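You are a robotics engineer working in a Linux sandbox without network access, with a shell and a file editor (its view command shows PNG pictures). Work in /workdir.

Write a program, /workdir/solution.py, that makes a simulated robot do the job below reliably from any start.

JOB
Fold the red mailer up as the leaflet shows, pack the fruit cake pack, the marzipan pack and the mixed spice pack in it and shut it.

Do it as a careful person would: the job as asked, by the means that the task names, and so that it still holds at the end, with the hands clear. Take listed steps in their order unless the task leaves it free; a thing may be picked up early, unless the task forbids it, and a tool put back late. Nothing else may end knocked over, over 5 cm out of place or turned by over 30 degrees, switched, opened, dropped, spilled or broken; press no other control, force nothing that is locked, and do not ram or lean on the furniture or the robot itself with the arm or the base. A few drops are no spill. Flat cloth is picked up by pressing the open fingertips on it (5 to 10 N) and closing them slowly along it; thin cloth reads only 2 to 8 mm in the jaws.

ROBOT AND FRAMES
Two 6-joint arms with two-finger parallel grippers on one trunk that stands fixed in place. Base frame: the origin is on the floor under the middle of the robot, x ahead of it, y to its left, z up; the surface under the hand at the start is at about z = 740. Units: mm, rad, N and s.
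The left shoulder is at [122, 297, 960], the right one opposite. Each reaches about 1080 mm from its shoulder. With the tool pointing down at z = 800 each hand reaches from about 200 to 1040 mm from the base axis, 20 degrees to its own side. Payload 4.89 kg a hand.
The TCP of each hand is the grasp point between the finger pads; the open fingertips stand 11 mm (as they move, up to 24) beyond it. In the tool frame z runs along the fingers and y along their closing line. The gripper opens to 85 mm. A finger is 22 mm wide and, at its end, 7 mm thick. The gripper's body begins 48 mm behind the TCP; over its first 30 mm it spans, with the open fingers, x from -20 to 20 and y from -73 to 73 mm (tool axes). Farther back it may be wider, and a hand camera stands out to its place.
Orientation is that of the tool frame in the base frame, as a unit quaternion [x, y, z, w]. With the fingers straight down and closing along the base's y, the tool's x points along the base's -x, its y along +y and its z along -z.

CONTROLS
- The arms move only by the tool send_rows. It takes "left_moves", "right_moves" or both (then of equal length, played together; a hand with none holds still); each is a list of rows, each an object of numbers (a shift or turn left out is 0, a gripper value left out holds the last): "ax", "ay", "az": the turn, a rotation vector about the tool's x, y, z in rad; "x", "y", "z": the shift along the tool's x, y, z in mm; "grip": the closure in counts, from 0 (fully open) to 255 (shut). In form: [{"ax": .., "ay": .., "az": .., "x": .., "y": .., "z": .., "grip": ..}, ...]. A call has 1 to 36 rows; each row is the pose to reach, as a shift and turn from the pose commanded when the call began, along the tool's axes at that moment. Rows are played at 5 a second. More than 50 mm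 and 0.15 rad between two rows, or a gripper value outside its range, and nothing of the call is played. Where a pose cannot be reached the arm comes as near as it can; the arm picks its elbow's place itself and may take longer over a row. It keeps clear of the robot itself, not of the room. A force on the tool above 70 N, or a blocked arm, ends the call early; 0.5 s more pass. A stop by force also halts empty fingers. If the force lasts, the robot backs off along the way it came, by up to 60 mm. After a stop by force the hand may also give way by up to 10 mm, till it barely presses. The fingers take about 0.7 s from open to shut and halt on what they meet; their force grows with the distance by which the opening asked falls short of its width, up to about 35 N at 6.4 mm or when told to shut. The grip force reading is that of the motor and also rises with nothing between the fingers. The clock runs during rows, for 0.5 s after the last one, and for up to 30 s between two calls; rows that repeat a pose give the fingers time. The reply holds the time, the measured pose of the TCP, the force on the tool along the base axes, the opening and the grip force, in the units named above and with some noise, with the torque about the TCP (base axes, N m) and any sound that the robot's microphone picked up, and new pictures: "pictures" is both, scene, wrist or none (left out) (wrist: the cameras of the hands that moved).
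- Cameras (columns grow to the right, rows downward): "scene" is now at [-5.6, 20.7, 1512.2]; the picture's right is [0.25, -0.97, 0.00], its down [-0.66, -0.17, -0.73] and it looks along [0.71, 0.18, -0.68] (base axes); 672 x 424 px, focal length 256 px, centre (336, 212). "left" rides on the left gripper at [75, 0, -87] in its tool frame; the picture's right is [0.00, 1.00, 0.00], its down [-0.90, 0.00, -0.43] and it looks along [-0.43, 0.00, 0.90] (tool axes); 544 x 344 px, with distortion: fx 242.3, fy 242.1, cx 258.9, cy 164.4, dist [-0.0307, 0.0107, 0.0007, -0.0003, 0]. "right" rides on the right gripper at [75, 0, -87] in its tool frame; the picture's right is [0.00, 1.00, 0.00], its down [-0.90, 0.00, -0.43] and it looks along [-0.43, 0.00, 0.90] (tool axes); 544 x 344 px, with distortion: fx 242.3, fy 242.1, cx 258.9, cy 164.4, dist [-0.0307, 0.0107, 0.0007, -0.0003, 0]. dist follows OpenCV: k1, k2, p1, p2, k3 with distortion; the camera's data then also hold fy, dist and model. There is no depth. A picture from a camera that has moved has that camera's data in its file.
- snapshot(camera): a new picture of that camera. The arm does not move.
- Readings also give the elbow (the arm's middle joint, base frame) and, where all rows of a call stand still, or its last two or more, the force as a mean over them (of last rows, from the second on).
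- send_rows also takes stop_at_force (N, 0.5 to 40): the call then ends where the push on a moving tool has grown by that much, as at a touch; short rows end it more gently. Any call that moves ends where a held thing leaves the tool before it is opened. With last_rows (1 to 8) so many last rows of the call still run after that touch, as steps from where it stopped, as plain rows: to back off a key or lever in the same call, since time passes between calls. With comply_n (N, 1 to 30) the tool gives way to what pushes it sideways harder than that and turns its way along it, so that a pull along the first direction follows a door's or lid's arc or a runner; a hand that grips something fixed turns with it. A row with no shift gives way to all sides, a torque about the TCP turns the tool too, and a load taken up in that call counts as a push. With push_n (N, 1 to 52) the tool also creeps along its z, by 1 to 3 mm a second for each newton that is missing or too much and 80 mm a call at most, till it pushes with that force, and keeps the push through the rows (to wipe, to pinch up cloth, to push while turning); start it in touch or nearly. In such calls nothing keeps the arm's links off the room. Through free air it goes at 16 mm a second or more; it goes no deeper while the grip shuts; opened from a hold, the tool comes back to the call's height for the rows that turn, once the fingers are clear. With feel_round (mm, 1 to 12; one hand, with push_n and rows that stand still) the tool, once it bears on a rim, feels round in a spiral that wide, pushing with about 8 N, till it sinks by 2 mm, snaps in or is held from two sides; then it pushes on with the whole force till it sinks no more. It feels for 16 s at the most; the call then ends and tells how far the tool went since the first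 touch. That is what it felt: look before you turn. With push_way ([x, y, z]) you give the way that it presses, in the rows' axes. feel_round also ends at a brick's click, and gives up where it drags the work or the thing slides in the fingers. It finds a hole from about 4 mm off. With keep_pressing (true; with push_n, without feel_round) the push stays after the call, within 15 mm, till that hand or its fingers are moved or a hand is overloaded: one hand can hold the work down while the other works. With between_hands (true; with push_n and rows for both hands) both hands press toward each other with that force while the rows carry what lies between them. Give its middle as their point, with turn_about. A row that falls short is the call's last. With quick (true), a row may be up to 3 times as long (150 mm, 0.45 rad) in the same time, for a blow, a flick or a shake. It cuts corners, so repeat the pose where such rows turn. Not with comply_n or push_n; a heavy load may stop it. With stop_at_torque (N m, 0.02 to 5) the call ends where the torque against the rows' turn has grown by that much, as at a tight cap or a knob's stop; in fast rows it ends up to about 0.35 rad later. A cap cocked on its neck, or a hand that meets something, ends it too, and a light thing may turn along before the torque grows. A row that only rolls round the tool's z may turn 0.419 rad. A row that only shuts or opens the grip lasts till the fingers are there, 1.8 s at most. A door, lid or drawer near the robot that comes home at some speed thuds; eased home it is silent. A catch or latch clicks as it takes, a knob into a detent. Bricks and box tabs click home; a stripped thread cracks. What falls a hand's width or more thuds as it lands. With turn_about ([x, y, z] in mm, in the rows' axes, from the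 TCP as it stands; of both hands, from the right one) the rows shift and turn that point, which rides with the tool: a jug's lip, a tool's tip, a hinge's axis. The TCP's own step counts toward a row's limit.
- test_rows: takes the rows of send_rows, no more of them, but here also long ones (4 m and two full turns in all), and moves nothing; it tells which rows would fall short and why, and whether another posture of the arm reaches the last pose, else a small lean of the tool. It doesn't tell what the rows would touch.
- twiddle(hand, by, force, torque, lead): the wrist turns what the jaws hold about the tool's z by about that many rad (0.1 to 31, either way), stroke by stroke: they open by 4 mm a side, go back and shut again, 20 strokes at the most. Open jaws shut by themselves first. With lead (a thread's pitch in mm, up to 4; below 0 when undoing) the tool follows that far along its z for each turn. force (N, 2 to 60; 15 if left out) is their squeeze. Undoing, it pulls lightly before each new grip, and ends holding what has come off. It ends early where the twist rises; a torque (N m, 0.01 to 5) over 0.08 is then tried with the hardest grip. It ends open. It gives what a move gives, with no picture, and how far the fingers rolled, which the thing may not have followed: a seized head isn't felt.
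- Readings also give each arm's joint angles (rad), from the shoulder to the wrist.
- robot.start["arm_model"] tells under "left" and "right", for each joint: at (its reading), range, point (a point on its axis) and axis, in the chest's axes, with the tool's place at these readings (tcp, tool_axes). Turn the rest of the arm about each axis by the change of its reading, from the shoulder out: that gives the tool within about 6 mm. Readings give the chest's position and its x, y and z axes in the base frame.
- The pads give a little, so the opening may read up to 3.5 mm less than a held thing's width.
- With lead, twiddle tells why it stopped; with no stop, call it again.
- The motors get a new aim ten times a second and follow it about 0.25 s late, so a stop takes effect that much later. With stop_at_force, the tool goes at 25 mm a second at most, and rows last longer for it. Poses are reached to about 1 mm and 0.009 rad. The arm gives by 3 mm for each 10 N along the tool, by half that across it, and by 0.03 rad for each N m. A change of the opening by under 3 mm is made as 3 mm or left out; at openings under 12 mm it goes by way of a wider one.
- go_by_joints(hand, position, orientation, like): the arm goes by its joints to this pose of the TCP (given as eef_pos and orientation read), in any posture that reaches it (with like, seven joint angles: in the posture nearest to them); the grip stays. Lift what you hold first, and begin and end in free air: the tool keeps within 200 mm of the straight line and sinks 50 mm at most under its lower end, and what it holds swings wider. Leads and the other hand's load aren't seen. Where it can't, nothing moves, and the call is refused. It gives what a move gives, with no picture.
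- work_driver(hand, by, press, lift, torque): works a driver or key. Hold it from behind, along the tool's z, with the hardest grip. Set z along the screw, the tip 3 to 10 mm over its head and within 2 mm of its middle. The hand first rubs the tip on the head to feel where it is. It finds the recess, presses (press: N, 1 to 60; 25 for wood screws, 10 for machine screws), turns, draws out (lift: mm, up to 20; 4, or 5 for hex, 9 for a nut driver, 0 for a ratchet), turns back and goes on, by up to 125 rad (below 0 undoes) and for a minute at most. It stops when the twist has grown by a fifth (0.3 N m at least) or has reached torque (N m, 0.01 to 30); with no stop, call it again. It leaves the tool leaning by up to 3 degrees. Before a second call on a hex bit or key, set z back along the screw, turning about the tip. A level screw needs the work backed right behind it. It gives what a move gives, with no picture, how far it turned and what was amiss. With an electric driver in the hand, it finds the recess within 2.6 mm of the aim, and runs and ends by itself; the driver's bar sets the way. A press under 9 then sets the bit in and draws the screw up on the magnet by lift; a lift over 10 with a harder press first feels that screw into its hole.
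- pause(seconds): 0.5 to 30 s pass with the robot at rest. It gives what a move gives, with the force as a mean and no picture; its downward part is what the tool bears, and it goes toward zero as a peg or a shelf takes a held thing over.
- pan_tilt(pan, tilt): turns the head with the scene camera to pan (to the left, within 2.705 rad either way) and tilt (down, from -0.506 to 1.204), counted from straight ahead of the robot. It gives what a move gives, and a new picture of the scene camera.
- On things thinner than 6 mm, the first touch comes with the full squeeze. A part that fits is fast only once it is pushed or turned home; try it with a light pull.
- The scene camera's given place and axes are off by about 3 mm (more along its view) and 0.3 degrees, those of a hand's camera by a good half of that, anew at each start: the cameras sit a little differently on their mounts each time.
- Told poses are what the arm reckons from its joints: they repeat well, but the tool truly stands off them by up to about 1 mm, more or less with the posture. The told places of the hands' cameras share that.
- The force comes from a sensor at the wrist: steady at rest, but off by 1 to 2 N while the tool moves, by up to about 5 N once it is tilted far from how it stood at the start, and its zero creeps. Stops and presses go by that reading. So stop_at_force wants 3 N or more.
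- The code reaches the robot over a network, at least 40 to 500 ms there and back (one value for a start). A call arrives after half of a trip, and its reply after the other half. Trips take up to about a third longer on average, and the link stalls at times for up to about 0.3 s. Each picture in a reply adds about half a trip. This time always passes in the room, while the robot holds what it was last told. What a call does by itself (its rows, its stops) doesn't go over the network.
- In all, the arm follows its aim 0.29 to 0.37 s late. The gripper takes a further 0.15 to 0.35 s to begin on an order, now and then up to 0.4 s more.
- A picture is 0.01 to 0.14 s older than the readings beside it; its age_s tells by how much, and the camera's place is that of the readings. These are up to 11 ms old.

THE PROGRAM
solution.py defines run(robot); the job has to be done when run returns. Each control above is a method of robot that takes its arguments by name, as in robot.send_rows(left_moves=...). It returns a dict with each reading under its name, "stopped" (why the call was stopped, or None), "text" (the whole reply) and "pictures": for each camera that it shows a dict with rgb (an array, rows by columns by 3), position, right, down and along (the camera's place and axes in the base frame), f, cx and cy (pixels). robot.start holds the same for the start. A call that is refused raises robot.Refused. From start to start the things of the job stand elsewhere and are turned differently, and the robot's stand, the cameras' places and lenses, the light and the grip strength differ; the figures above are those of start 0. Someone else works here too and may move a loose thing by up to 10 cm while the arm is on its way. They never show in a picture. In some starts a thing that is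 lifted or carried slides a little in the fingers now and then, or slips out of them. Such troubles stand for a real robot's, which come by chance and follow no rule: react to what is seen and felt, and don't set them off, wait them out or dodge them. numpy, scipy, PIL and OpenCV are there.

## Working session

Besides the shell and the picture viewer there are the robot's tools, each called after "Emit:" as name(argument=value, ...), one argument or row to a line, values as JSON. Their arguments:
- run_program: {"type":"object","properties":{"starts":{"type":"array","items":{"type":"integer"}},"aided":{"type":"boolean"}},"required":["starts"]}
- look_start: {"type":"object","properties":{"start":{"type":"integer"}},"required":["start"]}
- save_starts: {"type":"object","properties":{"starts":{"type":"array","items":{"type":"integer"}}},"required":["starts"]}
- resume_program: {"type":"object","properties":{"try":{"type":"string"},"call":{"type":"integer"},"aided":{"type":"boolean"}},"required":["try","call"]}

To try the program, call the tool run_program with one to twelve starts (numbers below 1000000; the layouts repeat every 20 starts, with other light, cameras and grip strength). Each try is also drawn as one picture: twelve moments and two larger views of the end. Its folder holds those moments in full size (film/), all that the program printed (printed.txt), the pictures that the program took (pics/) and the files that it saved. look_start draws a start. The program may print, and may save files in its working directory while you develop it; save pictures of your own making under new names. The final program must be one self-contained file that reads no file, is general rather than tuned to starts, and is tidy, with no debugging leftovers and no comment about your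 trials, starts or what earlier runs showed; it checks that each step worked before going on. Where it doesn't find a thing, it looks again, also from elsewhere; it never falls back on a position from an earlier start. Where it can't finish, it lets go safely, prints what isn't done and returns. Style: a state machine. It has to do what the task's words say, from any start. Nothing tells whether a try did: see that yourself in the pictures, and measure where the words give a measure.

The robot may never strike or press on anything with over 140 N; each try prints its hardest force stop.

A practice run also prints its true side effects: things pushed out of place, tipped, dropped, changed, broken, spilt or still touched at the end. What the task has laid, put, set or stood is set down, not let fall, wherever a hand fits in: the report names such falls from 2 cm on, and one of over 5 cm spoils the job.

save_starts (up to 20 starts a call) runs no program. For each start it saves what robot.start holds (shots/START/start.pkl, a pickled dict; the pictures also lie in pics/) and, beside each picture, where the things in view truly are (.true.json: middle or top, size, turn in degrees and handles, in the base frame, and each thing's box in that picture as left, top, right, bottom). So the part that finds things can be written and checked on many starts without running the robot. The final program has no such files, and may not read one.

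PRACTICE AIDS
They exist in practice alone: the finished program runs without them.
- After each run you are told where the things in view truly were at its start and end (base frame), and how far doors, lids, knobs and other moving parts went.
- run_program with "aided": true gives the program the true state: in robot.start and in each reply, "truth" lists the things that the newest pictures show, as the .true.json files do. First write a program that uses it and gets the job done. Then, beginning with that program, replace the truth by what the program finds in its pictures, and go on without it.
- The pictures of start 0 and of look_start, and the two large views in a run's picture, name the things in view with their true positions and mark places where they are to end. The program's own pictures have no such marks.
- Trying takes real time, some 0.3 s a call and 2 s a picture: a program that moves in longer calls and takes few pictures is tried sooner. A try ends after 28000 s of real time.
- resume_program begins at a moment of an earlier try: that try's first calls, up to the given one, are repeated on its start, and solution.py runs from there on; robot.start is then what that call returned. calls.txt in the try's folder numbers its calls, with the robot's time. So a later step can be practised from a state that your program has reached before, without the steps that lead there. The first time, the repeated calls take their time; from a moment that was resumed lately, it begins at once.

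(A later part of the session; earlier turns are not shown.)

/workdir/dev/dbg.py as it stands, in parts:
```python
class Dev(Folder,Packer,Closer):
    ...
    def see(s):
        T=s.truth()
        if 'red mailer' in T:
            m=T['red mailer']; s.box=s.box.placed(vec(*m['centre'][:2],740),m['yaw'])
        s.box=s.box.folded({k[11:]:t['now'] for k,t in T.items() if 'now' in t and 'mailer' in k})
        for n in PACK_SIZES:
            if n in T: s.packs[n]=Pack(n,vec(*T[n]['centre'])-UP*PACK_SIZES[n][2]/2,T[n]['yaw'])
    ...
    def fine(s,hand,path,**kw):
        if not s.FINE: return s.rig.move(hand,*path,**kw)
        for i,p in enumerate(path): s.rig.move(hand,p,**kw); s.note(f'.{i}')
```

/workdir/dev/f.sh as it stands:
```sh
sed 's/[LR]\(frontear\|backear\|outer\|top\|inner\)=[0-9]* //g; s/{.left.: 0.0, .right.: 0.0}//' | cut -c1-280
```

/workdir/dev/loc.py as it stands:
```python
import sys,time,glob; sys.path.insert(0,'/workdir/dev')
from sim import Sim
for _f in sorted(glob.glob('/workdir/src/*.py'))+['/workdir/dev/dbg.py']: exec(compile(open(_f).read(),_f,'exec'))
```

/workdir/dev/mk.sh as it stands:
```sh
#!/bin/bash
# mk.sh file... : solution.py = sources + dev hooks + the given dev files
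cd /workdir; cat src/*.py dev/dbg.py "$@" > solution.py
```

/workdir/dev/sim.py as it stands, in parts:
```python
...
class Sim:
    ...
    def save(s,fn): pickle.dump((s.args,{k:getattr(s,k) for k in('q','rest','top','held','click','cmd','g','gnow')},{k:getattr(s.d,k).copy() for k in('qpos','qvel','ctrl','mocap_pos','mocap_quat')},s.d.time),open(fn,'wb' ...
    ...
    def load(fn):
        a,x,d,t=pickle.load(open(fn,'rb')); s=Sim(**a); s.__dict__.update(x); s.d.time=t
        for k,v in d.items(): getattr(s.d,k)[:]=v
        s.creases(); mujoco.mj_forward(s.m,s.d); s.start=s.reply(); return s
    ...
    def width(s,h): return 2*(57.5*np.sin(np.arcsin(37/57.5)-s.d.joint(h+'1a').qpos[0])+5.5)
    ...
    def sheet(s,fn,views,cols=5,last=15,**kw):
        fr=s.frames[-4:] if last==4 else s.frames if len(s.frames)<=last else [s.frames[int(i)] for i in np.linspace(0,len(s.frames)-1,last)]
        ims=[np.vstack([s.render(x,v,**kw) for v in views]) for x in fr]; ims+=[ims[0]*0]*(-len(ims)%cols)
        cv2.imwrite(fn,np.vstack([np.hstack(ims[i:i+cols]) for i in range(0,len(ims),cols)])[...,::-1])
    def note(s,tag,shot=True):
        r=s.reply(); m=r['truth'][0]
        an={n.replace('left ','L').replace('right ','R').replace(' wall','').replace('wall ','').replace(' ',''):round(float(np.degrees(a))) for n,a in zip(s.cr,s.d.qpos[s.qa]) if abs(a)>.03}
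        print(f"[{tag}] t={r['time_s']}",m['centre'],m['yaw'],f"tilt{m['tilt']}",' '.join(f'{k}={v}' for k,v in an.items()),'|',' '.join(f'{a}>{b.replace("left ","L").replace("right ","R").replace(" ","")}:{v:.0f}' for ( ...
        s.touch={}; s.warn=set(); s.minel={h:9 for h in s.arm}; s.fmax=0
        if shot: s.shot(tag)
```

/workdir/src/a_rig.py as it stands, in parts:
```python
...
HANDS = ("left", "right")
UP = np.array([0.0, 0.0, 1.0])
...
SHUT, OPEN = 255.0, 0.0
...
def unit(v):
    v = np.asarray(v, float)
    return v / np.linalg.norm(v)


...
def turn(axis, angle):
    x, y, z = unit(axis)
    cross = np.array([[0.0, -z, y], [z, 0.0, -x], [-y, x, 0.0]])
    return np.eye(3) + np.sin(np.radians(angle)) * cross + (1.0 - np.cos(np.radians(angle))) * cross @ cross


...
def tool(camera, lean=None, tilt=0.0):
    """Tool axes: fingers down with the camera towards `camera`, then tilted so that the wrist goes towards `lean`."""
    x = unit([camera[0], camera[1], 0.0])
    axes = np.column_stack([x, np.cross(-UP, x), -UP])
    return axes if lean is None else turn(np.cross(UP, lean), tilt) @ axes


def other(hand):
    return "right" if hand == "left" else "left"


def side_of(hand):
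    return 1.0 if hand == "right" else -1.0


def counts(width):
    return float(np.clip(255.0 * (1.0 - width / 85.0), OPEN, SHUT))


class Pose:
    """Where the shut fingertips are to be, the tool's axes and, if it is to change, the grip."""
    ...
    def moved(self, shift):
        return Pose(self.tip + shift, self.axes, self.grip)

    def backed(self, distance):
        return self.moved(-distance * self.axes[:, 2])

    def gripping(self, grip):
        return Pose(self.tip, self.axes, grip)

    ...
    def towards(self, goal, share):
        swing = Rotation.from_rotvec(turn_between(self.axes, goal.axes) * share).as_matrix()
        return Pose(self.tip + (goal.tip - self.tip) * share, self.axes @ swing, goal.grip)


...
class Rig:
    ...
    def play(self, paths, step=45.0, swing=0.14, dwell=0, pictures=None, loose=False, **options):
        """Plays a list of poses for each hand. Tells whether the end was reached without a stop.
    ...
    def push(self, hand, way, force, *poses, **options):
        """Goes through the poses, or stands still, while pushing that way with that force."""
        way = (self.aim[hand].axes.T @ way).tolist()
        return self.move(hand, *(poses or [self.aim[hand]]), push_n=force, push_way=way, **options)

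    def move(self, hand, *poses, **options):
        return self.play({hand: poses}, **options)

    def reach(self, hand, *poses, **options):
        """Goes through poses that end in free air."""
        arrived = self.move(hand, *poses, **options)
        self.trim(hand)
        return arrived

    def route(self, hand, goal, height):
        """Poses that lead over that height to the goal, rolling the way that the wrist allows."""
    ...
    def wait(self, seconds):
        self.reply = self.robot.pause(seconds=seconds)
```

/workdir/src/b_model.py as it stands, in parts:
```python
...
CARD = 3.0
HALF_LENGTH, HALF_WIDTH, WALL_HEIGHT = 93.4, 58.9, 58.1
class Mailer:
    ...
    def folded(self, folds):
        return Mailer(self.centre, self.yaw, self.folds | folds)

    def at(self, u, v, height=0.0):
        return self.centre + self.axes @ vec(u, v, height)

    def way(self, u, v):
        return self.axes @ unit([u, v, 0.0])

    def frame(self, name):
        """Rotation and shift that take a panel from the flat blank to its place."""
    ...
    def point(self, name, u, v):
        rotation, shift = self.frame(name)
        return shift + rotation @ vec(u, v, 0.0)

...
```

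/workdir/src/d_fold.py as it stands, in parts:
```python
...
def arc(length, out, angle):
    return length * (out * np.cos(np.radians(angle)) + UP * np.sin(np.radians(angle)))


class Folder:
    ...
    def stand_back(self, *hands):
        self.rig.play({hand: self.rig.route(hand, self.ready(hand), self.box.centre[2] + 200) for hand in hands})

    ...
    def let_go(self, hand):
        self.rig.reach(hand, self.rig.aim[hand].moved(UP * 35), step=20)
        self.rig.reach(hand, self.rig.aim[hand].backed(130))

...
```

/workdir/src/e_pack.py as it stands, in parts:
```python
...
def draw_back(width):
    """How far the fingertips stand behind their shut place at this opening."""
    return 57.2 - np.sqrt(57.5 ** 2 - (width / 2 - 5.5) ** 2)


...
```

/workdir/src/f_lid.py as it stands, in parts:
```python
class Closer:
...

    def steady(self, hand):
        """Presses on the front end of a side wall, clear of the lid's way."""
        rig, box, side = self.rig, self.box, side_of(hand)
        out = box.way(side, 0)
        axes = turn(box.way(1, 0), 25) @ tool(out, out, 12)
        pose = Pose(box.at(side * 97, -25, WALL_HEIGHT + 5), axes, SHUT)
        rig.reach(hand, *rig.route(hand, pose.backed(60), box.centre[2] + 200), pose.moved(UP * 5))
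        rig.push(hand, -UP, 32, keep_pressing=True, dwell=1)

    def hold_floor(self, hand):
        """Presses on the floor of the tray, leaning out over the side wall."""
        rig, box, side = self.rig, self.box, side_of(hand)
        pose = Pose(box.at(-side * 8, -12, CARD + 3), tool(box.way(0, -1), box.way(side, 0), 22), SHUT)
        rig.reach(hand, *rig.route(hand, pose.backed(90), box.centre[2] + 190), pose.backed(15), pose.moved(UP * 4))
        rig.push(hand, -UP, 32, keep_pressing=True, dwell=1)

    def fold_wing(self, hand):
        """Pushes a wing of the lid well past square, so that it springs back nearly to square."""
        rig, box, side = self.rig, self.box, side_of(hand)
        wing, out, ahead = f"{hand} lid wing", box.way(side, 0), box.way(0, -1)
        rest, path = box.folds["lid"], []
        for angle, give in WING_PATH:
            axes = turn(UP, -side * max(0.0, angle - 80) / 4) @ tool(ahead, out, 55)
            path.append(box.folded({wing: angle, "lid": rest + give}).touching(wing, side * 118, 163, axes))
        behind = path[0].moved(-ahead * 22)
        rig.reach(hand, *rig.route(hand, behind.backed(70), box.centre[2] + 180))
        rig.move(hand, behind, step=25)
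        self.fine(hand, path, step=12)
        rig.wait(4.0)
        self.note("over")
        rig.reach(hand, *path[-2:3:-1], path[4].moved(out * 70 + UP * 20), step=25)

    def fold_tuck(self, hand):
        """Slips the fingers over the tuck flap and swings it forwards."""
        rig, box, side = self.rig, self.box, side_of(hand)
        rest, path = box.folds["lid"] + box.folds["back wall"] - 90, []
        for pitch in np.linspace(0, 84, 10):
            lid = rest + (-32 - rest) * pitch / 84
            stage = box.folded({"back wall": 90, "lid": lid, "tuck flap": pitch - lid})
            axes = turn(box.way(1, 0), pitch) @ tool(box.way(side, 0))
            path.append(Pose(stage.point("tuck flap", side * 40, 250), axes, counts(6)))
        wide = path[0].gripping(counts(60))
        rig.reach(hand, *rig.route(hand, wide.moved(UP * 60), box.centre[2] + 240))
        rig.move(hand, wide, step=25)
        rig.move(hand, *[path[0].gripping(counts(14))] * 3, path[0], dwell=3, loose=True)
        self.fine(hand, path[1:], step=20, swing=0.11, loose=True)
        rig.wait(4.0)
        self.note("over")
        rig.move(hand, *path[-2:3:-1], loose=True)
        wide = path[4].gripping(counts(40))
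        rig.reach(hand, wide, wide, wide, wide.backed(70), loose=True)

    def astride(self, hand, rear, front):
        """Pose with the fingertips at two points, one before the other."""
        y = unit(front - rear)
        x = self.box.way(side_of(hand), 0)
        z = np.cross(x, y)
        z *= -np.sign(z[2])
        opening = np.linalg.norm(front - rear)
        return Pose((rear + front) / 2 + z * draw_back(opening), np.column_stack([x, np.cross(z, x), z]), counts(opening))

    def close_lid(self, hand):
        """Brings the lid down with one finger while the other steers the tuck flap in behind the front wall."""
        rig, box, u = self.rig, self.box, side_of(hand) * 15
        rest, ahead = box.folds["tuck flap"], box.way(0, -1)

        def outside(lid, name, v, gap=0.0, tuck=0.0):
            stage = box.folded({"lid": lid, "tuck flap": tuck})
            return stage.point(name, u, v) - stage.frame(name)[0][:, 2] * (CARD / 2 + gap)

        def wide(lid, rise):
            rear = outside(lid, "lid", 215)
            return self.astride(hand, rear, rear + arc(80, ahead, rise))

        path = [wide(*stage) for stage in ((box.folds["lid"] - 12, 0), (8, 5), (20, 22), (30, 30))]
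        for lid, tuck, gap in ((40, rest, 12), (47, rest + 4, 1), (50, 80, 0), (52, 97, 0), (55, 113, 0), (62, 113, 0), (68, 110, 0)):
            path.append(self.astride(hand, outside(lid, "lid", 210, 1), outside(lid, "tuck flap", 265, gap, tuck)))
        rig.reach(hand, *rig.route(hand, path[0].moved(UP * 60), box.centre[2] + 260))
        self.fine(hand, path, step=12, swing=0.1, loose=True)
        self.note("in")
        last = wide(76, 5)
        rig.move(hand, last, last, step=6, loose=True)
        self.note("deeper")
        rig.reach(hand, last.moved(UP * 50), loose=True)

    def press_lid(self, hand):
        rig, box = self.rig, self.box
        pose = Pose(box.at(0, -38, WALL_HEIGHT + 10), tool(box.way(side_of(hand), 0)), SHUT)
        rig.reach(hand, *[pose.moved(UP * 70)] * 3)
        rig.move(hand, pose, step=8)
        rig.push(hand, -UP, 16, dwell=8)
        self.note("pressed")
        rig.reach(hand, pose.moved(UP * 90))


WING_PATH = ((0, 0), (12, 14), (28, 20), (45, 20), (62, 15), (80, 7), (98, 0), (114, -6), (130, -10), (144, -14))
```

```bash
cd /workdir; cat > dev/t7.py <<'E'
exec(open('dev/loc.py').read())
rest={'front wall':90,'back wall':91,'lid':-26,'tuck flap':61}
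for h in HANDS: rest|={h+' front ear':90,h+' back ear':90,h+' outer wall':90,h+' inner wall':90,h+' wall top':90}
s=Sim(9,(690,160),-79,rest=rest); j=Dev(s); j.stand_back('left','right'); j.see(); j.note('a'); s.frames=[]
j.hold_floor('right'); j.FINE=True
j.fold_wing('left'); j.note('x')
s.frames=s.frames[1:11]
s.sheet('v1.png',[(0,0,-1),(-1,0,0)],cols=5,last=15,scale=1.2,W=300,H=230,centre=(-60,50,100))
E
python3 dev/t7.py | dev/f.sh | cut -c1-150
```

```text
[a] t=3.7 [690.0, 160.0, 741.6] -79.0 tilt0 front=90 back=90 lid=-27 tuckflap=61 |  | Fmax 0 elbow 1.27  
[.0] t=15.3 [690.1, 159.7, 741.4] -79.0 tilt0 front=90 back=91 lid=-26 tuckflap=61 | r_pad>base:9 | Fmax 27 elbow 1.05  
[.1] t=16.2 [690.0, 159.7, 741.3] -79.0 tilt0 front=90 back=92 lid=-16 tuckflap=61 Llidwing=8 | r_pad>base:9 l_pad>Llidwing:2 | Fmax 28 elbow 1.68  
[.2] t=17.1 [690.0, 159.7, 741.3] -78.9 tilt0 front=90 back=92 lid=-6 tuckflap=60 Llidwing=18 | l_pad>Llidwing:3 r_pad>base:9 r_can>tuckflap:0 | Fmax 
[.3] t=18.0 [689.9, 159.6, 741.3] -78.9 tilt0 front=90 back=92 lid=-6 tuckflap=61 Llidwing=36 | l_pad>Llidwing:3 r_pad>base:8 r_can>tuckflap:0 | Fmax 
[.4] t=18.7 [689.9, 159.6, 741.4] -78.9 tilt0 front=90 back=92 lid=-10 tuckflap=61 Llidwing=53 | l_pad>Llidwing:4 r_pad>base:9 | Fmax 28 elbow 1.81  
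[.5] t=19.6 [689.9, 159.5, 741.4] -78.9 tilt0 front=90 back=92 lid=-17 tuckflap=61 Llidwing=73 | l_pad>Llidwing:4 r_pad>base:9 | Fmax 28 elbow 1.81  
[.6] t=20.5 [689.9, 159.5, 741.4] -78.9 tilt0 front=90 back=91 lid=-23 tuckflap=61 Llidwing=92 | l_pad>Llidwing:3 r_pad>base:9 | Fmax 28 elbow 1.83  
[.7] t=21.2 [689.9, 159.4, 741.4] -78.9 tilt0 front=90 back=90 lid=-27 tuckflap=61 Llidwing=110 | l_pad>Llidwing:5 r_pad>base:13 | Fmax 27 elbow 1.87 
[.8] t=21.9 [690.0, 159.3, 741.4] -78.9 tilt0 front=90 back=83 lid=-29 tuckflap=61 Llidwing=120 | l_pad>Llidwing:5 r_pad>base:8 | Fmax 27 elbow 1.89  
[.9] t=22.6 [690.0, 159.3, 741.3] -78.9 tilt0 front=90 back=83 lid=-33 tuckflap=61 Llidwing=133 | l_pad>Llidwing:3 r_pad>base:8 | Fmax 27 elbow 1.89  
[over] t=26.6 [690.1, 159.1, 741.3] -79.1 tilt0 front=90 back=82 lid=-33 tuckflap=61 Llidwing=131 | l_pad>Llidwing:2 r_pad>base:8 | Fmax 26 elbow 9.00
[x] t=28.7 [690.1, 159.1, 741.4] -79.1 tilt0 front=90 back=90 lid=-27 tuckflap=61 Llidwing=75 | l_pad>Llidwing:2 r_pad>base:8 | Fmax 27 elbow 1.79  
```

View /workdir/v1.png

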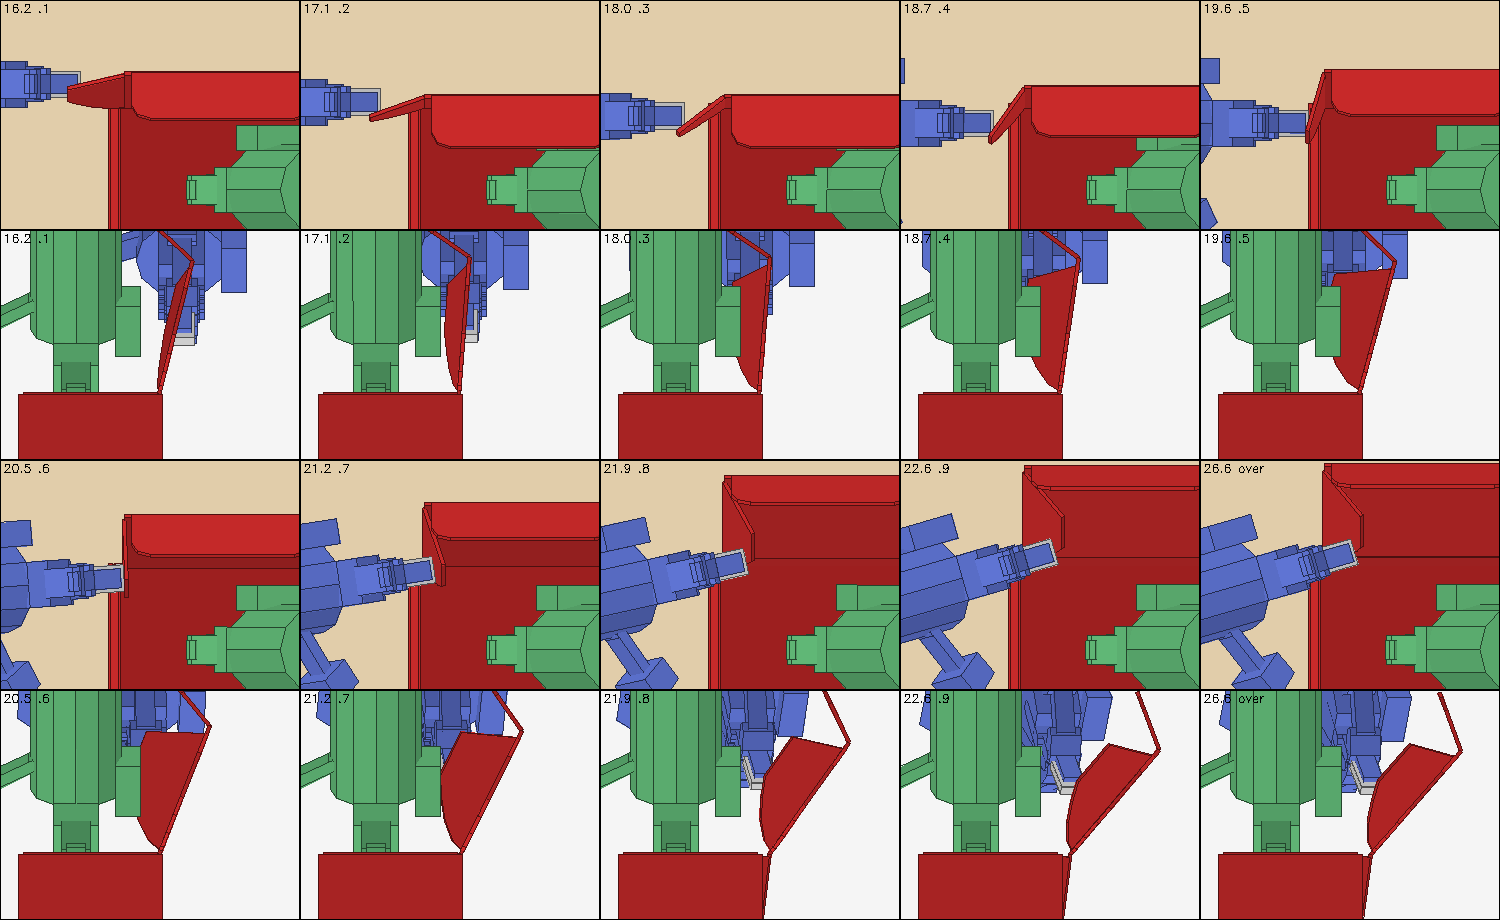

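```bash
cd /workdir; python3 - <<'E'
s=open('src/f_lid.py').read()
a=s.index('    def fold_wing'); b=s.index('    def fold_tuck')
new='''    def fold_wing(self, hand):
        """Sweeps a wing round with one finger and squeezes it well past square against the other, behind the lid."""
        rig, box, side = self.rig, self.box, side_of(hand)
        out, path = box.way(side, 0), []
        for u, front, opening, give in WING_PATH:
            stage = box.folded({"lid": box.folds["lid"] + give})
            along, ahead = stage.frame("lid")[0].T[1:]
            fingers = turn(ahead, side * 18) @ -out
            camera = unit(along - fingers * (along @ fingers))
            tip = stage.point("lid", side * u, 169) + ahead * (front - opening / 2) + fingers * draw_back(opening)
            path.append(Pose(tip, np.column_stack([camera, np.cross(fingers, camera), fingers]), counts(opening)))
        rig.reach(hand, *rig.route(hand, path[0].backed(45), box.centre[2] + 170))
        rig.move(hand, path[0], step=25)
        self.fine(hand, path[1:], step=9, loose=True)
        rig.wait(4.0)
        self.note(f"over {rig.width(hand)}")
        wide = path[-1].gripping(counts(62))
        rig.reach(hand, wide, wide, wide.backed(90), step=25, loose=True)

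'''
s=s[:a]+new+s[b:]
a=s.index('WING_PATH = ')
s=s[:a]+'''WING_PATH = ((116, -26, 30, 0), (116, -8, 30, 4), (114, 4, 34, 11), (109, 15, 40, 13), (101, 23, 46, 12), (92, 28, 52, 8),
             (82, 30, 52, 4), (72, 30, 48, 3), (62, 29, 38, 3), (52, 24, 26, 3))
'''
open('src/f_lid.py','w').write(s)
E
sed -i "s/,'tuck flap':61//" dev/t7.py; python3 dev/t7.py | dev/f.sh | cut -c1-200
```

```text
[a] t=3.7 [690.0, 160.0, 741.6] -79.0 tilt0 front=90 back=89 lid=-27 |  | Fmax 0 elbow 1.27  
[.0] t=14.1 [690.0, 159.7, 741.4] -79.0 tilt0 front=90 back=91 lid=-24 Llidwing=2 | r_pad>base:9 l_back>Llidwing:1 | Fmax 27 elbow 1.05  
[.1] t=15.0 [690.0, 159.7, 741.3] -79.0 tilt0 front=90 back=92 lid=-12 Llidwing=12 | l_back>Llidwing:3 r_pad>base:9 | Fmax 28 elbow 1.47  
[.2] t=15.9 [690.0, 159.6, 741.3] -78.9 tilt0 front=90 back=92 lid=-7 Llidwing=24 | l_back>Llidwing:4 r_pad>base:8 | Fmax 27 elbow 1.55  
[.3] t=16.8 [689.9, 159.5, 741.4] -78.9 tilt0 front=90 back=92 lid=-4 Llidwing=35 | l_back>Llidwing:5 r_pad>base:12 l_pad>Llidwing:3 | Fmax 29 elbow 1.58  
[.4] t=17.7 [689.9, 159.3, 741.4] -79.0 tilt0 front=90 back=92 lid=-2 Llidwing=45 | l_pad>Llidwing:7 l_back>Llidwing:0 r_pad>base:8 | Fmax 27 elbow 1.56  
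[.5] t=18.6 [690.3, 157.8, 741.4] -79.5 tilt0 front=90 back=92 Llidwing=52 | l_pad>Llidwing:9 r_pad>base:8 | Fmax 27 elbow 1.52  
[.6] t=19.5 [692.4, 153.3, 741.4] -82.1 tilt0 front=90 back=92 lid=3 Llidwing=59 | l_pad>Llidwing:14 r_pad>base:9 | Fmax 31 elbow 1.52  
[.7] t=20.4 [693.4, 147.1, 741.4] -84.9 tilt0 front=90 back=92 lid=5 Llidwing=63 | l_pad>Llidwing:21 r_pad>base:11 r_plug>lid:2 | Fmax 34 elbow 1.53  
[.8] t=21.3 [694.0, 140.7, 741.3] -87.6 tilt0 front=90 back=92 lid=4 Llidwing=65 | l_pad>Llidwing:16 r_pad>base:16 r_plug>lid:3 | Fmax 32 elbow 1.54  
[over 25.7] t=25.3 [694.0, 139.3, 741.3] -88.1 tilt0 front=90 back=92 lid=4 Llidwing=65 | l_pad>Llidwing:11 r_pad>base:9 r_plug>lid:2 | Fmax 28 elbow 9.00  
[x] t=27.0 [692.2, 139.8, 741.4] -87.0 tilt0 front=90 back=90 lid=-21 Llidwing=42 | l_pad>Llidwing:22 r_pad>base:19 r_plug>lid:10 | Fmax 34 elbow 1.45  
```

View /workdir/v1.png

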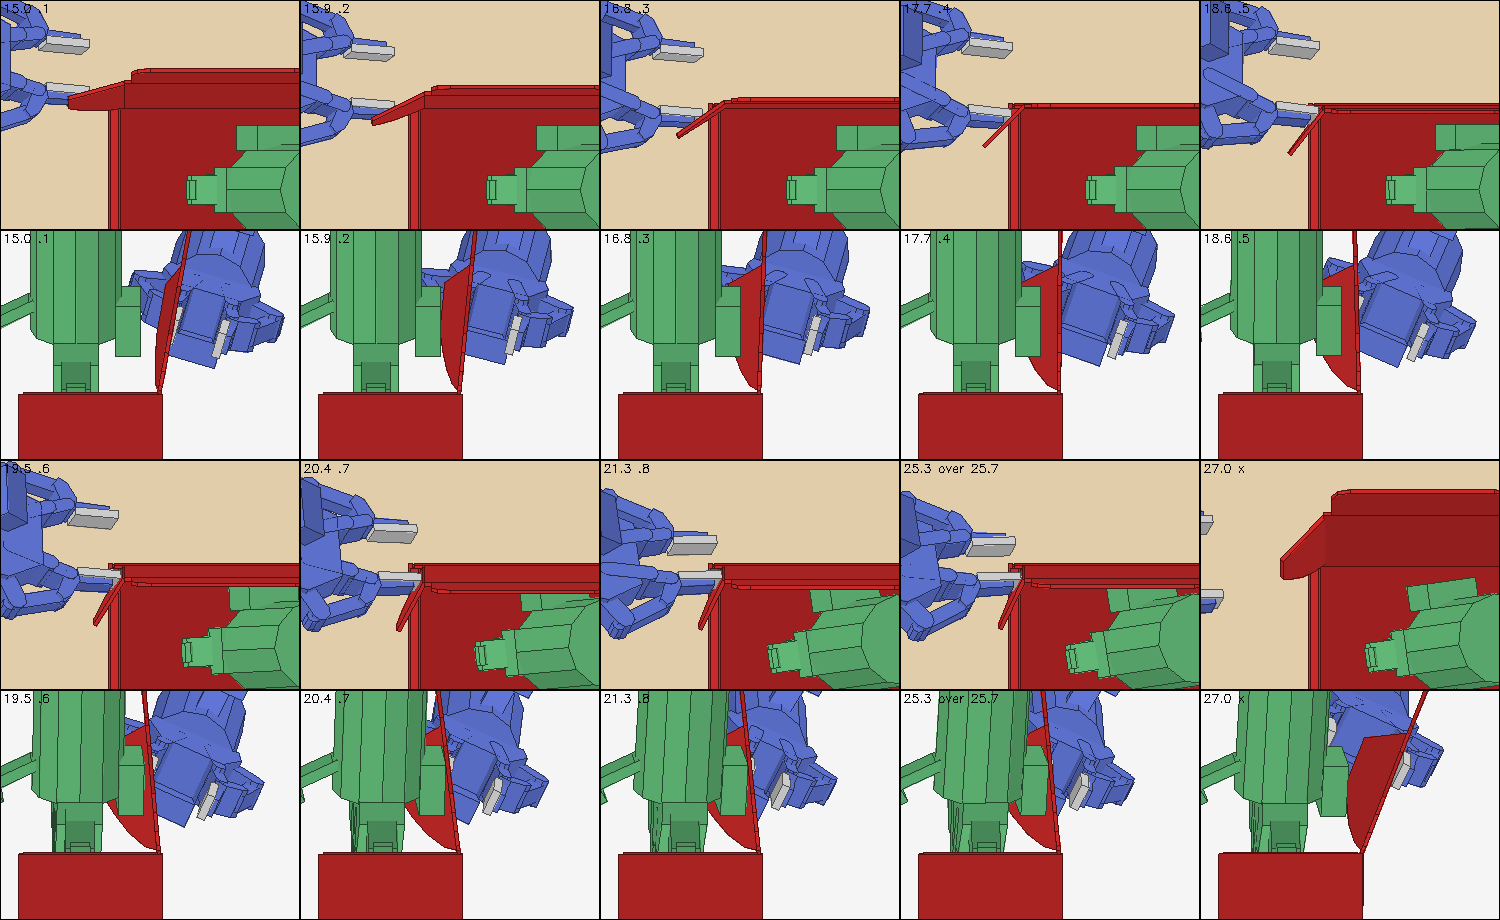

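```bash
cd /workdir
python3 - <<'E'
s=open('src/f_lid.py').read()
a=s.index('    def fold_wing'); b=s.index('    def fold_tuck')
new='''    def fork(self, hand, wide, path):
        """Slips the fingers over a flap, and takes it through the poses with a little play."""
        rig = self.rig
        rig.reach(hand, *rig.route(hand, wide.backed(55), wide.tip[2] + 70))
        rig.move(hand, wide, step=25)
        rig.move(hand, wide.towards(path[0], 0.5).gripping(counts(28)), *[path[0].gripping(counts(14))] * 2, path[0],
                 dwell=3, step=15, loose=True)
        self.fine(hand, path[1:], step=20, swing=0.11, loose=True)
        rig.wait(3.0)
        self.note("over")
        back = len(path) // 2
        rig.move(hand, *path[-2:back - 1:-1], loose=True)
        wide = path[back].gripping(counts(36))
        rig.reach(hand, wide, wide, wide, wide.backed(55), loose=True)

    def swing_wing(self, hand):
        """Swings a wing of the lid to just past square."""
        box, side, wing = self.box, side_of(hand), f"{hand} lid wing"
        path = []
        for angle in np.linspace(0, 110, 9):
            stage = box.folded({"back wall": 90, "lid": -10, wing: angle})
            across, along = stage.frame(wing)[0].T[:2]
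            fingers, camera = (side * across * np.cos(a) + along * np.sin(a) for a in np.radians((215, -55)))
            path.append(Pose(stage.point(wing, side * 103, 184), aiming(fingers, camera), counts(6)))
        self.fork(hand, Pose(box.point(wing, side * 103, 188), path[0].axes, counts(55)), path)

    def squeeze_wing(self, hand):
        """Squeezes a wing against the lid, so that it springs back nearly to square."""
        rig, box, side = self.rig, self.box, side_of(hand)
        path = []
        for u, front, opening, give in SQUEEZE_PATH:
            stage = box.folded({"lid": box.folds["lid"] + give})
            along, ahead = box.folded({"back wall": 90, "lid": -12}).frame("lid")[0].T[1:]
            fingers = turn(ahead, side * 25) @ box.way(-side, 0)
            tip = stage.point("lid", side * u, 178) + ahead * (front - opening / 2) + fingers * draw_back(opening)
            path.append(Pose(tip, aiming(fingers, -along), counts(opening)))
        rig.reach(hand, path[0].backed(20), path[0])
        self.fine(hand, path[1:], step=9, loose=True)
        rig.wait(4.0)
        self.note(f"over {rig.width(hand)}")
        wide = path[-1].gripping(counts(66))
        rig.reach(hand, wide, wide, wide.backed(90), step=25, loose=True)

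'''
s=s[:a]+new+s[b:]
a=s.index('    def fold_tuck'); b=s.index('    def astride')
s=s[:a]+'''    def fold_tuck(self, hand):
        """Swings the tuck flap forwards, pushing the lid back meanwhile."""
        box, side = self.box, side_of(hand)
        rest, path = box.folds["lid"] + box.folds["back wall"] - 90, []
        for pitch in np.linspace(0, 84, 9):
            lid = rest + (-32 - rest) * pitch / 84
            stage = box.folded({"back wall": 90, "lid": lid, "tuck flap": pitch - lid})
            axes = turn(box.way(1, 0), pitch) @ tool(box.way(side, 0))
            path.append(Pose(stage.point("tuck flap", side * 46, 250), axes, counts(6)))
        self.fork(hand, Pose(box.point("tuck flap", side * 46, 257), path[0].axes, counts(60)), path)

'''+s[b:]
a=s.index('WING_PATH = ')
s=s[:a]+'''SQUEEZE_PATH = ((122, 26, 56, 0), (100, 26, 56, 1), (88, 28, 56, 2), (74, 30, 54, 2), (63, 30, 42, 4), (52, 24, 27, 5))
'''
open('src/f_lid.py','w').write(s)
s=open('src/a_rig.py').read()
s=s.replace('''def other(hand):''','''def aiming(fingers, camera):
    """Tool axes with the fingers along one direction and the camera as near to another as can be."""
    x = unit(camera - fingers * (camera @ fingers))
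    return np.column_stack([x, np.cross(fingers, x), fingers])


def other(hand):''')
open('src/a_rig.py','w').write(s)
E
cat > dev/t6.py <<'E'
exec(open('dev/loc.py').read())
rest={'front wall':90,'back wall':91,'lid':-26}
for h in HANDS: rest|={h+' front ear':90,h+' back ear':90,h+' outer wall':90,h+' inner wall':90,h+' wall top':90}
s=Sim(9,(690,160),-79,rest=rest); j=Dev(s); j.stand_back('left','right'); j.see(); j.note('a'); s.frames=[]
for h in ('right','left'):
    j.hold_floor(other(h)); j.swing_wing(h); j.note('x'); j.see(); j.squeeze_wing(h); j.note('x'); j.see()
    if h=='left': j.fold_tuck('left'); j.note('x')
    j.stand_back(h); j.let_go(other(h)); j.see()
j.stand_back('left','right'); j.see(); j.note('free')
s.save('/tmp/lid.pkl')
s.sheet('v1.png',[(0,1,-.3),(1,0,-.1)],cols=6,last=12,scale=.55,W=260,H=200,centre=(0,0,130))
E
python3 dev/t6.py | dev/f.sh
```

```text
[a] t=3.7 [690.0, 160.0, 741.6] -79.0 tilt0 front=90 back=89 lid=-27 |  | Fmax 0 elbow 1.27  
[over] t=26.9 [689.7, 160.7, 741.4] -79.0 tilt0 front=90 back=91 lid=-22 Rlidwing=102 | l_pad>base:13 r_pad>Rlidwing:4 | Fmax 28 elbow 0.72  
[x] t=30.5 [689.7, 160.7, 741.4] -79.0 tilt0 front=90 back=89 lid=-27 Rlidwing=56 | r_pad>Rlidwing:5 l_pad>base:13 | Fmax 28 elbow 1.34  
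[over 27.5] t=39.3 [689.7, 161.0, 741.4] -78.9 tilt0 front=90 back=91 lid=-23 Rlidwing=147 | l_pad>base:9 r_pad>Rlidwing:4 r_pad>lid:4 | Fmax 28 elbow 0.86  
[x] t=41.0 [689.7, 160.9, 741.4] -78.9 tilt0 front=90 back=89 lid=-27 Rlidwing=85 | r_pad>lid:2 r_pad>Rlidwing:3 l_pad>base:8 | Fmax 27 elbow 0.90  
[over] t=69.5 [689.7, 160.2, 741.4] -78.9 tilt0 front=90 back=91 lid=-22 Rlidwing=85 Llidwing=102 | l_pad>base:8 r_pad>base:12 l_pad>Llidwing:4 | Fmax 28 elbow 0.87  
[x] t=73.1 [689.7, 160.1, 741.4] -78.9 tilt0 front=90 back=90 lid=-27 Rlidwing=85 Llidwing=56 | l_pad>Llidwing:5 r_pad>base:13 | Fmax 28 elbow 1.94  
[over 27.5] t=81.9 [689.8, 159.9, 741.4] -79.0 tilt0 front=90 back=91 lid=-23 Rlidwing=85 Llidwing=147 | r_pad>base:8 l_pad>Llidwing:4 l_pad>lid:4 | Fmax 27 elbow 1.54  
[x] t=83.6 [689.8, 159.9, 741.4] -79.0 tilt0 front=90 back=90 lid=-27 Rlidwing=85 Llidwing=85 | l_pad>lid:2 l_pad>Llidwing:3 r_pad>base:8 | Fmax 27 elbow 1.56  
[over] t=96.4 [689.7, 159.9, 741.3] -79.0 tilt0 front=90 back=91 lid=-28 tuckflap=111 Rlidwing=85 Llidwing=85 | r_pad>base:8 l_pad>tuckflap:4 l_pad>lid:2 | Fmax 27 elbow 0.99  
[x] t=100.0 [689.7, 160.0, 741.4] -79.0 tilt0 front=90 back=90 lid=-26 tuckflap=61 Rlidwing=85 Llidwing=85 | l_pad>tuckflap:2 r_pad>base:13 | Fmax 28 elbow 1.80  
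[free] t=111.9 [689.7, 160.0, 741.6] -79.0 tilt0 front=90 back=90 lid=-26 tuckflap=61 Rlidwing=85 Llidwing=85 | r_pad>base:8 | Fmax 27 elbow 1.06  
```

```bash
cd /workdir; cat > dev/t7.py <<'E'
exec(open('dev/loc.py').read())
s=Sim.load('/tmp/lid.pkl'); j=Dev(s); j.FINE=True
j.steady('right'); j.see(); j.note('a')
j.close_lid('left'); j.note('x'); j.let_go('right'); j.press_lid('left'); j.note('end')
s.sheet('v1.png',[(1,0,0)],cols=5,last=15,scale=.8,W=300,H=230,centre=(0,10,120))
E
python3 dev/t7.py | dev/f.sh | cut -c1-230
```

```text
[a] t=120.7 [689.6, 159.9, 742.3] -79.0 tilt1 front=90 back=90 lid=-26 tuckflap=61 Rlidwing=85 Llidwing=85 | r_pad>Rwalltop:17 | Fmax 27 elbow 1.27  
[.0] t=128.6 [689.4, 160.1, 741.4] -79.1 tilt0 front=90 back=90 lid=-30 tuckflap=74 Rlidwing=85 Llidwing=85 | r_pad>Rwalltop:17 l_palm>tuckflap:1 | Fmax 28 elbow 1.08  
[.1] t=130.5 [679.0, 163.4, 745.8] -73.3 tilt3 front=90 back=92 tuckflap=61 Rlidwing=85 Llidwing=85 | l_palm>tuckflap:1 r_pad>Rwalltop:16 l_pad>lid:2 | Fmax 26 elbow 1.31  
[.2] t=131.6 [678.7, 163.5, 744.2] -73.2 tilt2 front=90 back=92 lid=11 tuckflap=61 Rlidwing=85 Llidwing=85 | l_pad>lid:3 r_pad>Rwalltop:16 | Fmax 25 elbow 1.19  
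[.3] t=132.5 [678.4, 163.5, 742.9] -73.1 tilt1 front=90 back=92 lid=21 tuckflap=61 Rlidwing=85 Llidwing=85 | l_pad>lid:3 r_pad>Rwalltop:15 | Fmax 25 elbow 1.10  
[.4] t=133.4 [677.9, 163.6, 741.3] -72.8 tilt0 front=90 back=92 lid=30 tuckflap=63 Rlidwing=85 Llidwing=85 | l_pad>lid:3 r_pad>Rwalltop:15 l_pad>tuckflap:0 | Fmax 25 elbow 1.17  
[.5] t=134.7 [677.8, 163.6, 741.3] -72.7 tilt0 front=90 back=92 lid=38 tuckflap=87 Rlidwing=87 Llidwing=87 | l_pad>lid:3 l_pad>tuckflap:3 r_pad>Rwalltop:16 | Fmax 25 elbow 1.34  
[.6] t=135.8 [677.9, 163.7, 741.3] -72.8 tilt0 front=90 back=92 lid=42 tuckflap=101 Rlidwing=88 Llidwing=87 | l_pad>lid:2 l_pad>tuckflap:4 r_pad>Rwalltop:16 | Fmax 26 elbow 1.67  
[.7] t=136.9 [678.1, 163.7, 741.3] -72.9 tilt0 front=90 back=91 lid=44 tuckflap=115 Rlidwing=88 Llidwing=88 | l_pad>lid:5 l_pad>tuckflap:5 r_pad>Rwalltop:15 | Fmax 25 elbow 1.85  
[.8] t=138.0 [678.3, 163.8, 741.3] -73.0 tilt0 front=90 back=91 lid=47 tuckflap=128 Rlidwing=89 Llidwing=88 | l_pad>lid:7 l_pad>tuckflap:5 r_pad>Rwalltop:15 | Fmax 25 elbow 1.99  
[.9] t=138.9 [678.5, 163.8, 741.3] -73.1 tilt0 front=90 back=91 lid=55 tuckflap=128 Rlidwing=89 Llidwing=88 | l_pad>lid:3 l_pad>tuckflap:4 r_pad>Rwalltop:15 | Fmax 25 elbow 2.09  
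[.10] t=139.6 [678.6, 163.9, 741.3] -73.2 tilt0 front=90 back=91 lid=62 tuckflap=126 Rlidwing=89 Llidwing=88 | l_pad>lid:6 l_pad>tuckflap:4 r_pad>Rwalltop:15 | Fmax 25 elbow 2.12  
[in] t=139.6 [678.6, 163.9, 741.3] -73.2 tilt0 front=90 back=91 lid=62 tuckflap=126 Rlidwing=89 Llidwing=88 | l_pad>lid:5 l_pad>tuckflap:4 r_pad>Rwalltop:15 | Fmax 24 elbow 9.00  
[deeper] t=141.7 [678.5, 164.0, 741.3] -73.1 tilt0 front=90 back=92 lid=72 tuckflap=71 Rlidwing=88 Llidwing=88 | l_pad>lid:5 l_pad>tuckflap:4 r_pad>Rwalltop:15 | Fmax 25 elbow 1.73  
[x] t=142.6 [678.5, 164.0, 741.3] -73.1 tilt0 front=90 back=91 lid=47 tuckflap=71 Rlidwing=89 Llidwing=88 | l_pad>lid:2 r_pad>Rwalltop:15 | Fmax 24 elbow 1.68  
[pressed] t=151.0 [678.0, 162.6, 741.5] -75.5 tilt0 front=92 back=92 lid=87 tuckflap=59 Rlidwing=88 Llidwing=88 | r_pad>Rwalltop:15 l_pad>lid:3 l_pad>tuckflap:2 | Fmax 24 elbow 1.61  
[end] t=152.1 [667.2, 157.3, 741.6] -78.5 tilt0 front=90 back=91 lid=48 tuckflap=71 Rlidwing=88 Llidwing=88 | l_pad>lid:3 | Fmax 13 elbow 1.59  
```

View /workdir/v1.png

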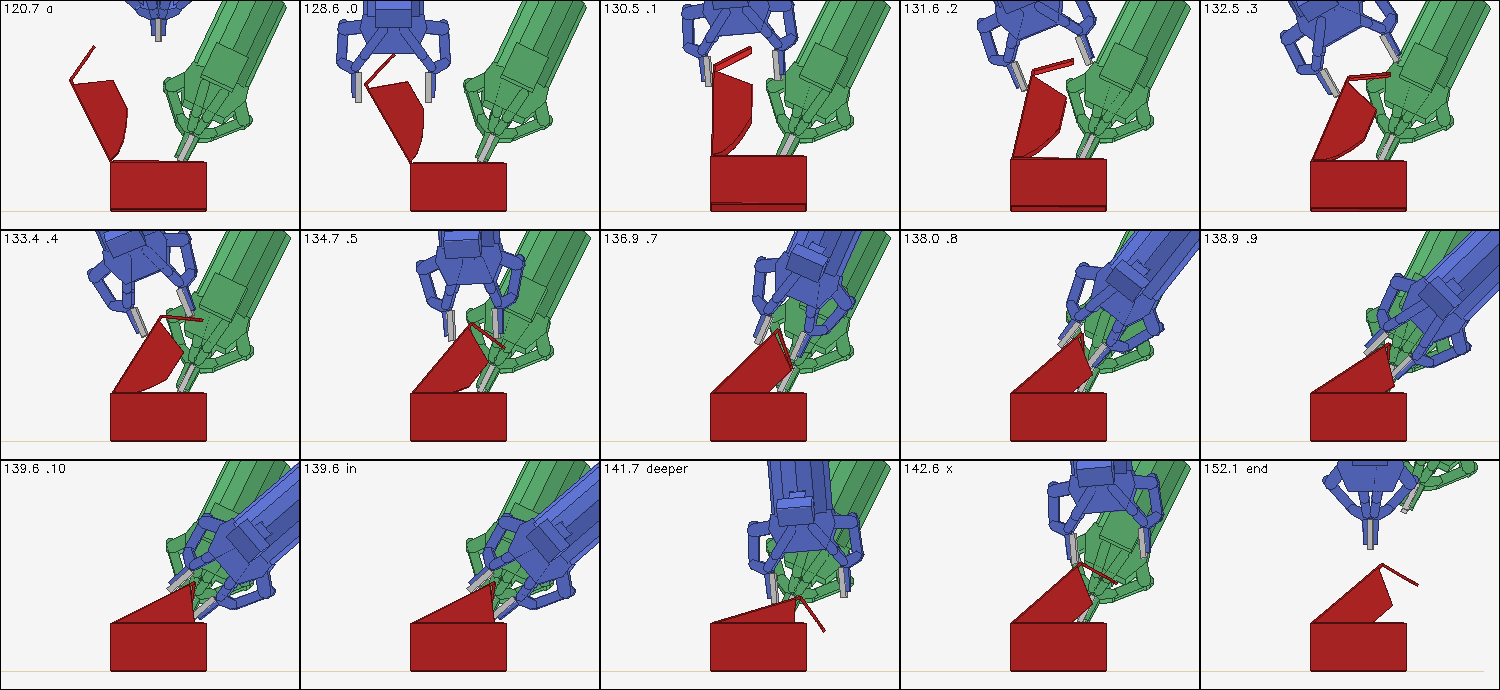

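```bash
cd /workdir; python3 - <<'E'
s=open('src/f_lid.py').read()
a=s.index('    def steady'); b=s.index('    def hold_floor')
s=s[:a]+'''    def steady(self, hand):
        """Presses on the top of a side wall, clear of the lid's way."""
        rig, box, side = self.rig, self.box, side_of(hand)
        out = box.way(side, 0)
        axes = tool(out, out, 25)
        pose = Pose(box.at(side * HALF_LENGTH, -8, WALL_HEIGHT + CARD) + axes[:, 0] * 3, axes, SHUT)
        rig.reach(hand, *rig.route(hand, pose.backed(60), box.centre[2] + 170), pose.backed(6))
        rig.push(hand, unit(-UP - out * 0.35), 38, keep_pressing=True, dwell=1)

'''+s[b:]
a=s.index('        path = [wide(*stage)'); b=s.index('    def press_lid')
s=s[:a]+'''        path = [wide(*stage) for stage in ((box.folds["lid"] - 12, 14), (8, 10), (20, 22), (30, 30))]
        for lid, tuck, v, gap in ((40, rest, 265, 12), (47, rest + 4, 265, 1), (50, 80, 265, 0), (52, 97, 265, 0),
                                  (55, 114, 263, 0), (62, 114, 259, 0), (67, 113, 254, 0), (73, 107, 250, 0)):
            path.append(self.astride(hand, outside(lid, "lid", 210, 1), outside(lid, "tuck flap", v, gap, tuck)))
        rig.reach(hand, *rig.route(hand, path[0].moved(UP * 60), box.centre[2] + 260))
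        self.fine(hand, path, step=12, swing=0.1, loose=True)
        self.note("in")
        rear = [outside(lid, "lid", 212) for lid in (75, 78, 84, 90)]
        self.fine(hand, [self.astride(hand, point, point + arc(opening, ahead, rise))
                         for point, opening, rise in zip(rear, (44, 50, 50, 50), (-20, -5, 0, 0))], step=5, loose=True)
        rig.wait(3.0)
        self.note("deeper")
        rig.reach(hand, rig.aim[hand].moved(UP * 50), loose=True)

'''+s[b:]
s=s.replace("rig, box, u = self.rig, self.box, side_of(hand) * 15","rig, box, u = self.rig, self.box, -side_of(hand) * 18")
open('src/f_lid.py','w').write(s)
E
python3 dev/t7.py | dev/f.sh | cut -c1-230
```

```text
[a] t=120.7 [689.7, 160.1, 741.3] -79.0 tilt0 front=90 back=90 lid=-26 tuckflap=61 Rlidwing=85 Llidwing=85 | r_pad>Rwalltop:8 | Fmax 32 elbow 1.21  
[.0] t=128.4 [689.5, 161.6, 741.3] -79.0 tilt0 front=90 back=90 lid=-26 tuckflap=61 Rlidwing=85 Llidwing=85 | r_pad>Rwalltop:8 | Fmax 32 elbow 0.65  
[.1] t=130.3 [689.0, 162.1, 741.4] -78.8 tilt0 front=90 back=92 lid=4 tuckflap=61 Rlidwing=85 Llidwing=85 | r_pad>Rwalltop:9 l_pad>lid:2 | Fmax 32 elbow 0.98  
[.2] t=131.4 [688.8, 162.3, 741.4] -78.7 tilt0 front=90 back=92 lid=16 tuckflap=61 Rlidwing=85 Llidwing=85 | l_pad>lid:2 r_pad>Rwalltop:7 | Fmax 30 elbow 1.12  
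[.3] t=132.3 [688.7, 162.5, 741.4] -78.7 tilt0 front=90 back=92 lid=26 tuckflap=61 Rlidwing=85 Llidwing=85 | l_pad>lid:2 r_pad>Rwalltop:7 | Fmax 30 elbow 1.03  
[.4] t=133.2 [688.6, 162.7, 741.3] -78.7 tilt0 front=90 back=92 lid=36 tuckflap=61 Rlidwing=88 Llidwing=86 | l_pad>lid:3 r_pad>Rwalltop:7 | Fmax 30 elbow 1.10  
[.5] t=134.5 [688.5, 162.9, 741.3] -78.7 tilt0 front=90 back=92 lid=43 tuckflap=69 Rlidwing=89 Llidwing=88 | l_pad>lid:3 r_pad>Rwalltop:7 l_pad>tuckflap:1 | Fmax 29 elbow 1.27  
[.6] t=135.6 [688.5, 163.1, 741.3] -78.7 tilt0 front=90 back=92 lid=46 tuckflap=83 Rlidwing=89 Llidwing=88 | l_pad>lid:2 l_pad>tuckflap:2 r_pad>Rwalltop:9 | Fmax 31 elbow 1.60  
[.7] t=136.7 [688.5, 163.3, 741.3] -78.7 tilt0 front=90 back=91 lid=51 tuckflap=96 Rlidwing=89 Llidwing=88 | l_pad>lid:1 l_pad>tuckflap:4 r_pad>Rwalltop:12 | Fmax 29 elbow 1.78  
[.8] t=137.8 [688.6, 163.5, 741.3] -78.8 tilt0 front=90 back=91 lid=52 tuckflap=112 Rlidwing=89 Llidwing=88 | l_pad>tuckflap:6 l_pad>lid:5 r_pad>Rwalltop:9 | Fmax 32 elbow 1.92  
[.9] t=138.5 [688.7, 163.7, 741.3] -78.8 tilt0 front=90 back=91 lid=58 tuckflap=111 Rlidwing=89 Llidwing=88 | l_pad>lid:3 l_pad>tuckflap:6 r_pad>Rwalltop:9 | Fmax 28 elbow 2.01  
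[.10] t=139.2 [688.8, 163.8, 741.3] -78.8 tilt0 front=90 back=91 lid=64 tuckflap=108 Rlidwing=89 Llidwing=88 | l_pad>lid:3 l_pad>tuckflap:7 r_pad>Rwalltop:8 | Fmax 30 elbow 2.00  
[.11] t=139.9 [688.9, 164.0, 741.3] -78.9 tilt0 front=90 back=91 lid=70 tuckflap=103 Rlidwing=89 Llidwing=88 | l_pad>lid:3 l_pad>tuckflap:6 r_pad>Rwalltop:7 | Fmax 29 elbow 1.98  
[in] t=139.9 [688.9, 164.0, 741.3] -78.9 tilt0 front=90 back=91 lid=70 tuckflap=103 Rlidwing=89 Llidwing=88 | l_pad>lid:2 l_pad>tuckflap:3 r_pad>Rwalltop:7 | Fmax 28 elbow 9.00  
[.0] t=141.0 [688.7, 164.2, 741.3] -78.8 tilt0 front=81 back=92 lid=72 tuckflap=96 Rlidwing=89 Llidwing=88 | l_pad>lid:2 l_pad>tuckflap:3 r_pad>Rwalltop:7 | Fmax 28 elbow 1.91  
[.1] t=141.9 [688.6, 164.3, 741.3] -78.8 tilt0 front=81 back=92 lid=75 tuckflap=95 Rlidwing=89 Llidwing=88 | l_pad>lid:2 r_pad>Rwalltop:7 | Fmax 28 elbow 1.75  
[.2] t=142.8 [688.6, 164.5, 741.3] -78.8 tilt0 front=81 back=92 lid=81 tuckflap=94 Rlidwing=89 Llidwing=88 | l_pad>lid:2 r_pad>Rwalltop:7 | Fmax 28 elbow 1.70  
[.3] t=143.7 [688.5, 164.6, 741.3] -78.8 tilt0 front=81 back=91 lid=88 tuckflap=91 Rlidwing=88 Llidwing=88 | l_pad>lid:2 r_pad>Rwalltop:7 | Fmax 27 elbow 1.70  
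[deeper] t=146.7 [688.4, 165.2, 741.3] -78.8 tilt0 front=82 back=91 lid=88 tuckflap=91 Rlidwing=88 Llidwing=88 | l_pad>lid:1 r_pad>Rwalltop:7 | Fmax 27 elbow 9.00  
[x] t=147.6 [688.4, 165.3, 741.4] -78.8 tilt0 front=82 back=91 lid=84 tuckflap=93 Rlidwing=89 Llidwing=88 | l_pad>lid:1 r_pad>Rwalltop:7 | Fmax 27 elbow 1.67  
[pressed] t=156.4 [687.9, 168.5, 741.5] -78.9 tilt0 front=89 back=91 lid=91 tuckflap=88 Rlidwing=88 Llidwing=88 | r_pad>Rwalltop:7 l_pad>lid:4 | Fmax 27 elbow 1.22  
[end] t=157.5 [687.9, 168.5, 741.6] -78.9 tilt0 front=89 back=91 lid=91 tuckflap=89 Rlidwing=88 Llidwing=88 | l_pad>lid:4 | Fmax 13 elbow 1.59  
```

```bash
cd /workdir; cat > dev/e29.py <<'E'
def run(robot):
    j=Dev(robot); rig=j.rig; j.see(); j.note('a')
    for h in ('right','left'):
        j.hold_floor(other(h)); j.see(); j.swing_wing(h); j.note('x'); j.see(); j.squeeze_wing(h); j.note('x'); j.see()
        if h=='left': j.fold_tuck('left'); j.note('x'); j.see()
        j.stand_back(h); j.let_go(other(h)); j.see()
    j.stand_back('left','right'); j.see(); j.note('free')
    rig.play({h:[rig.aim[h]] for h in HANDS},pictures='both')
    if min(j.box.folds[k] for k in('left lid wing','right lid wing'))<72 or j.box.folds['tuck flap']<45: return
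    j.FINE=True
    j.steady('right'); j.see(); j.note('steady')
    j.close_lid('left'); j.note('x'); j.let_go('right'); j.press_lid('left'); j.note('end'); rig.wait(20); j.note('later')
    j.stand_back('left','right')
    rig.play({h:[rig.aim[h]] for h in HANDS},pictures='both')
E
dev/mk.sh dev/e29.py
```

```text
(no output)
```

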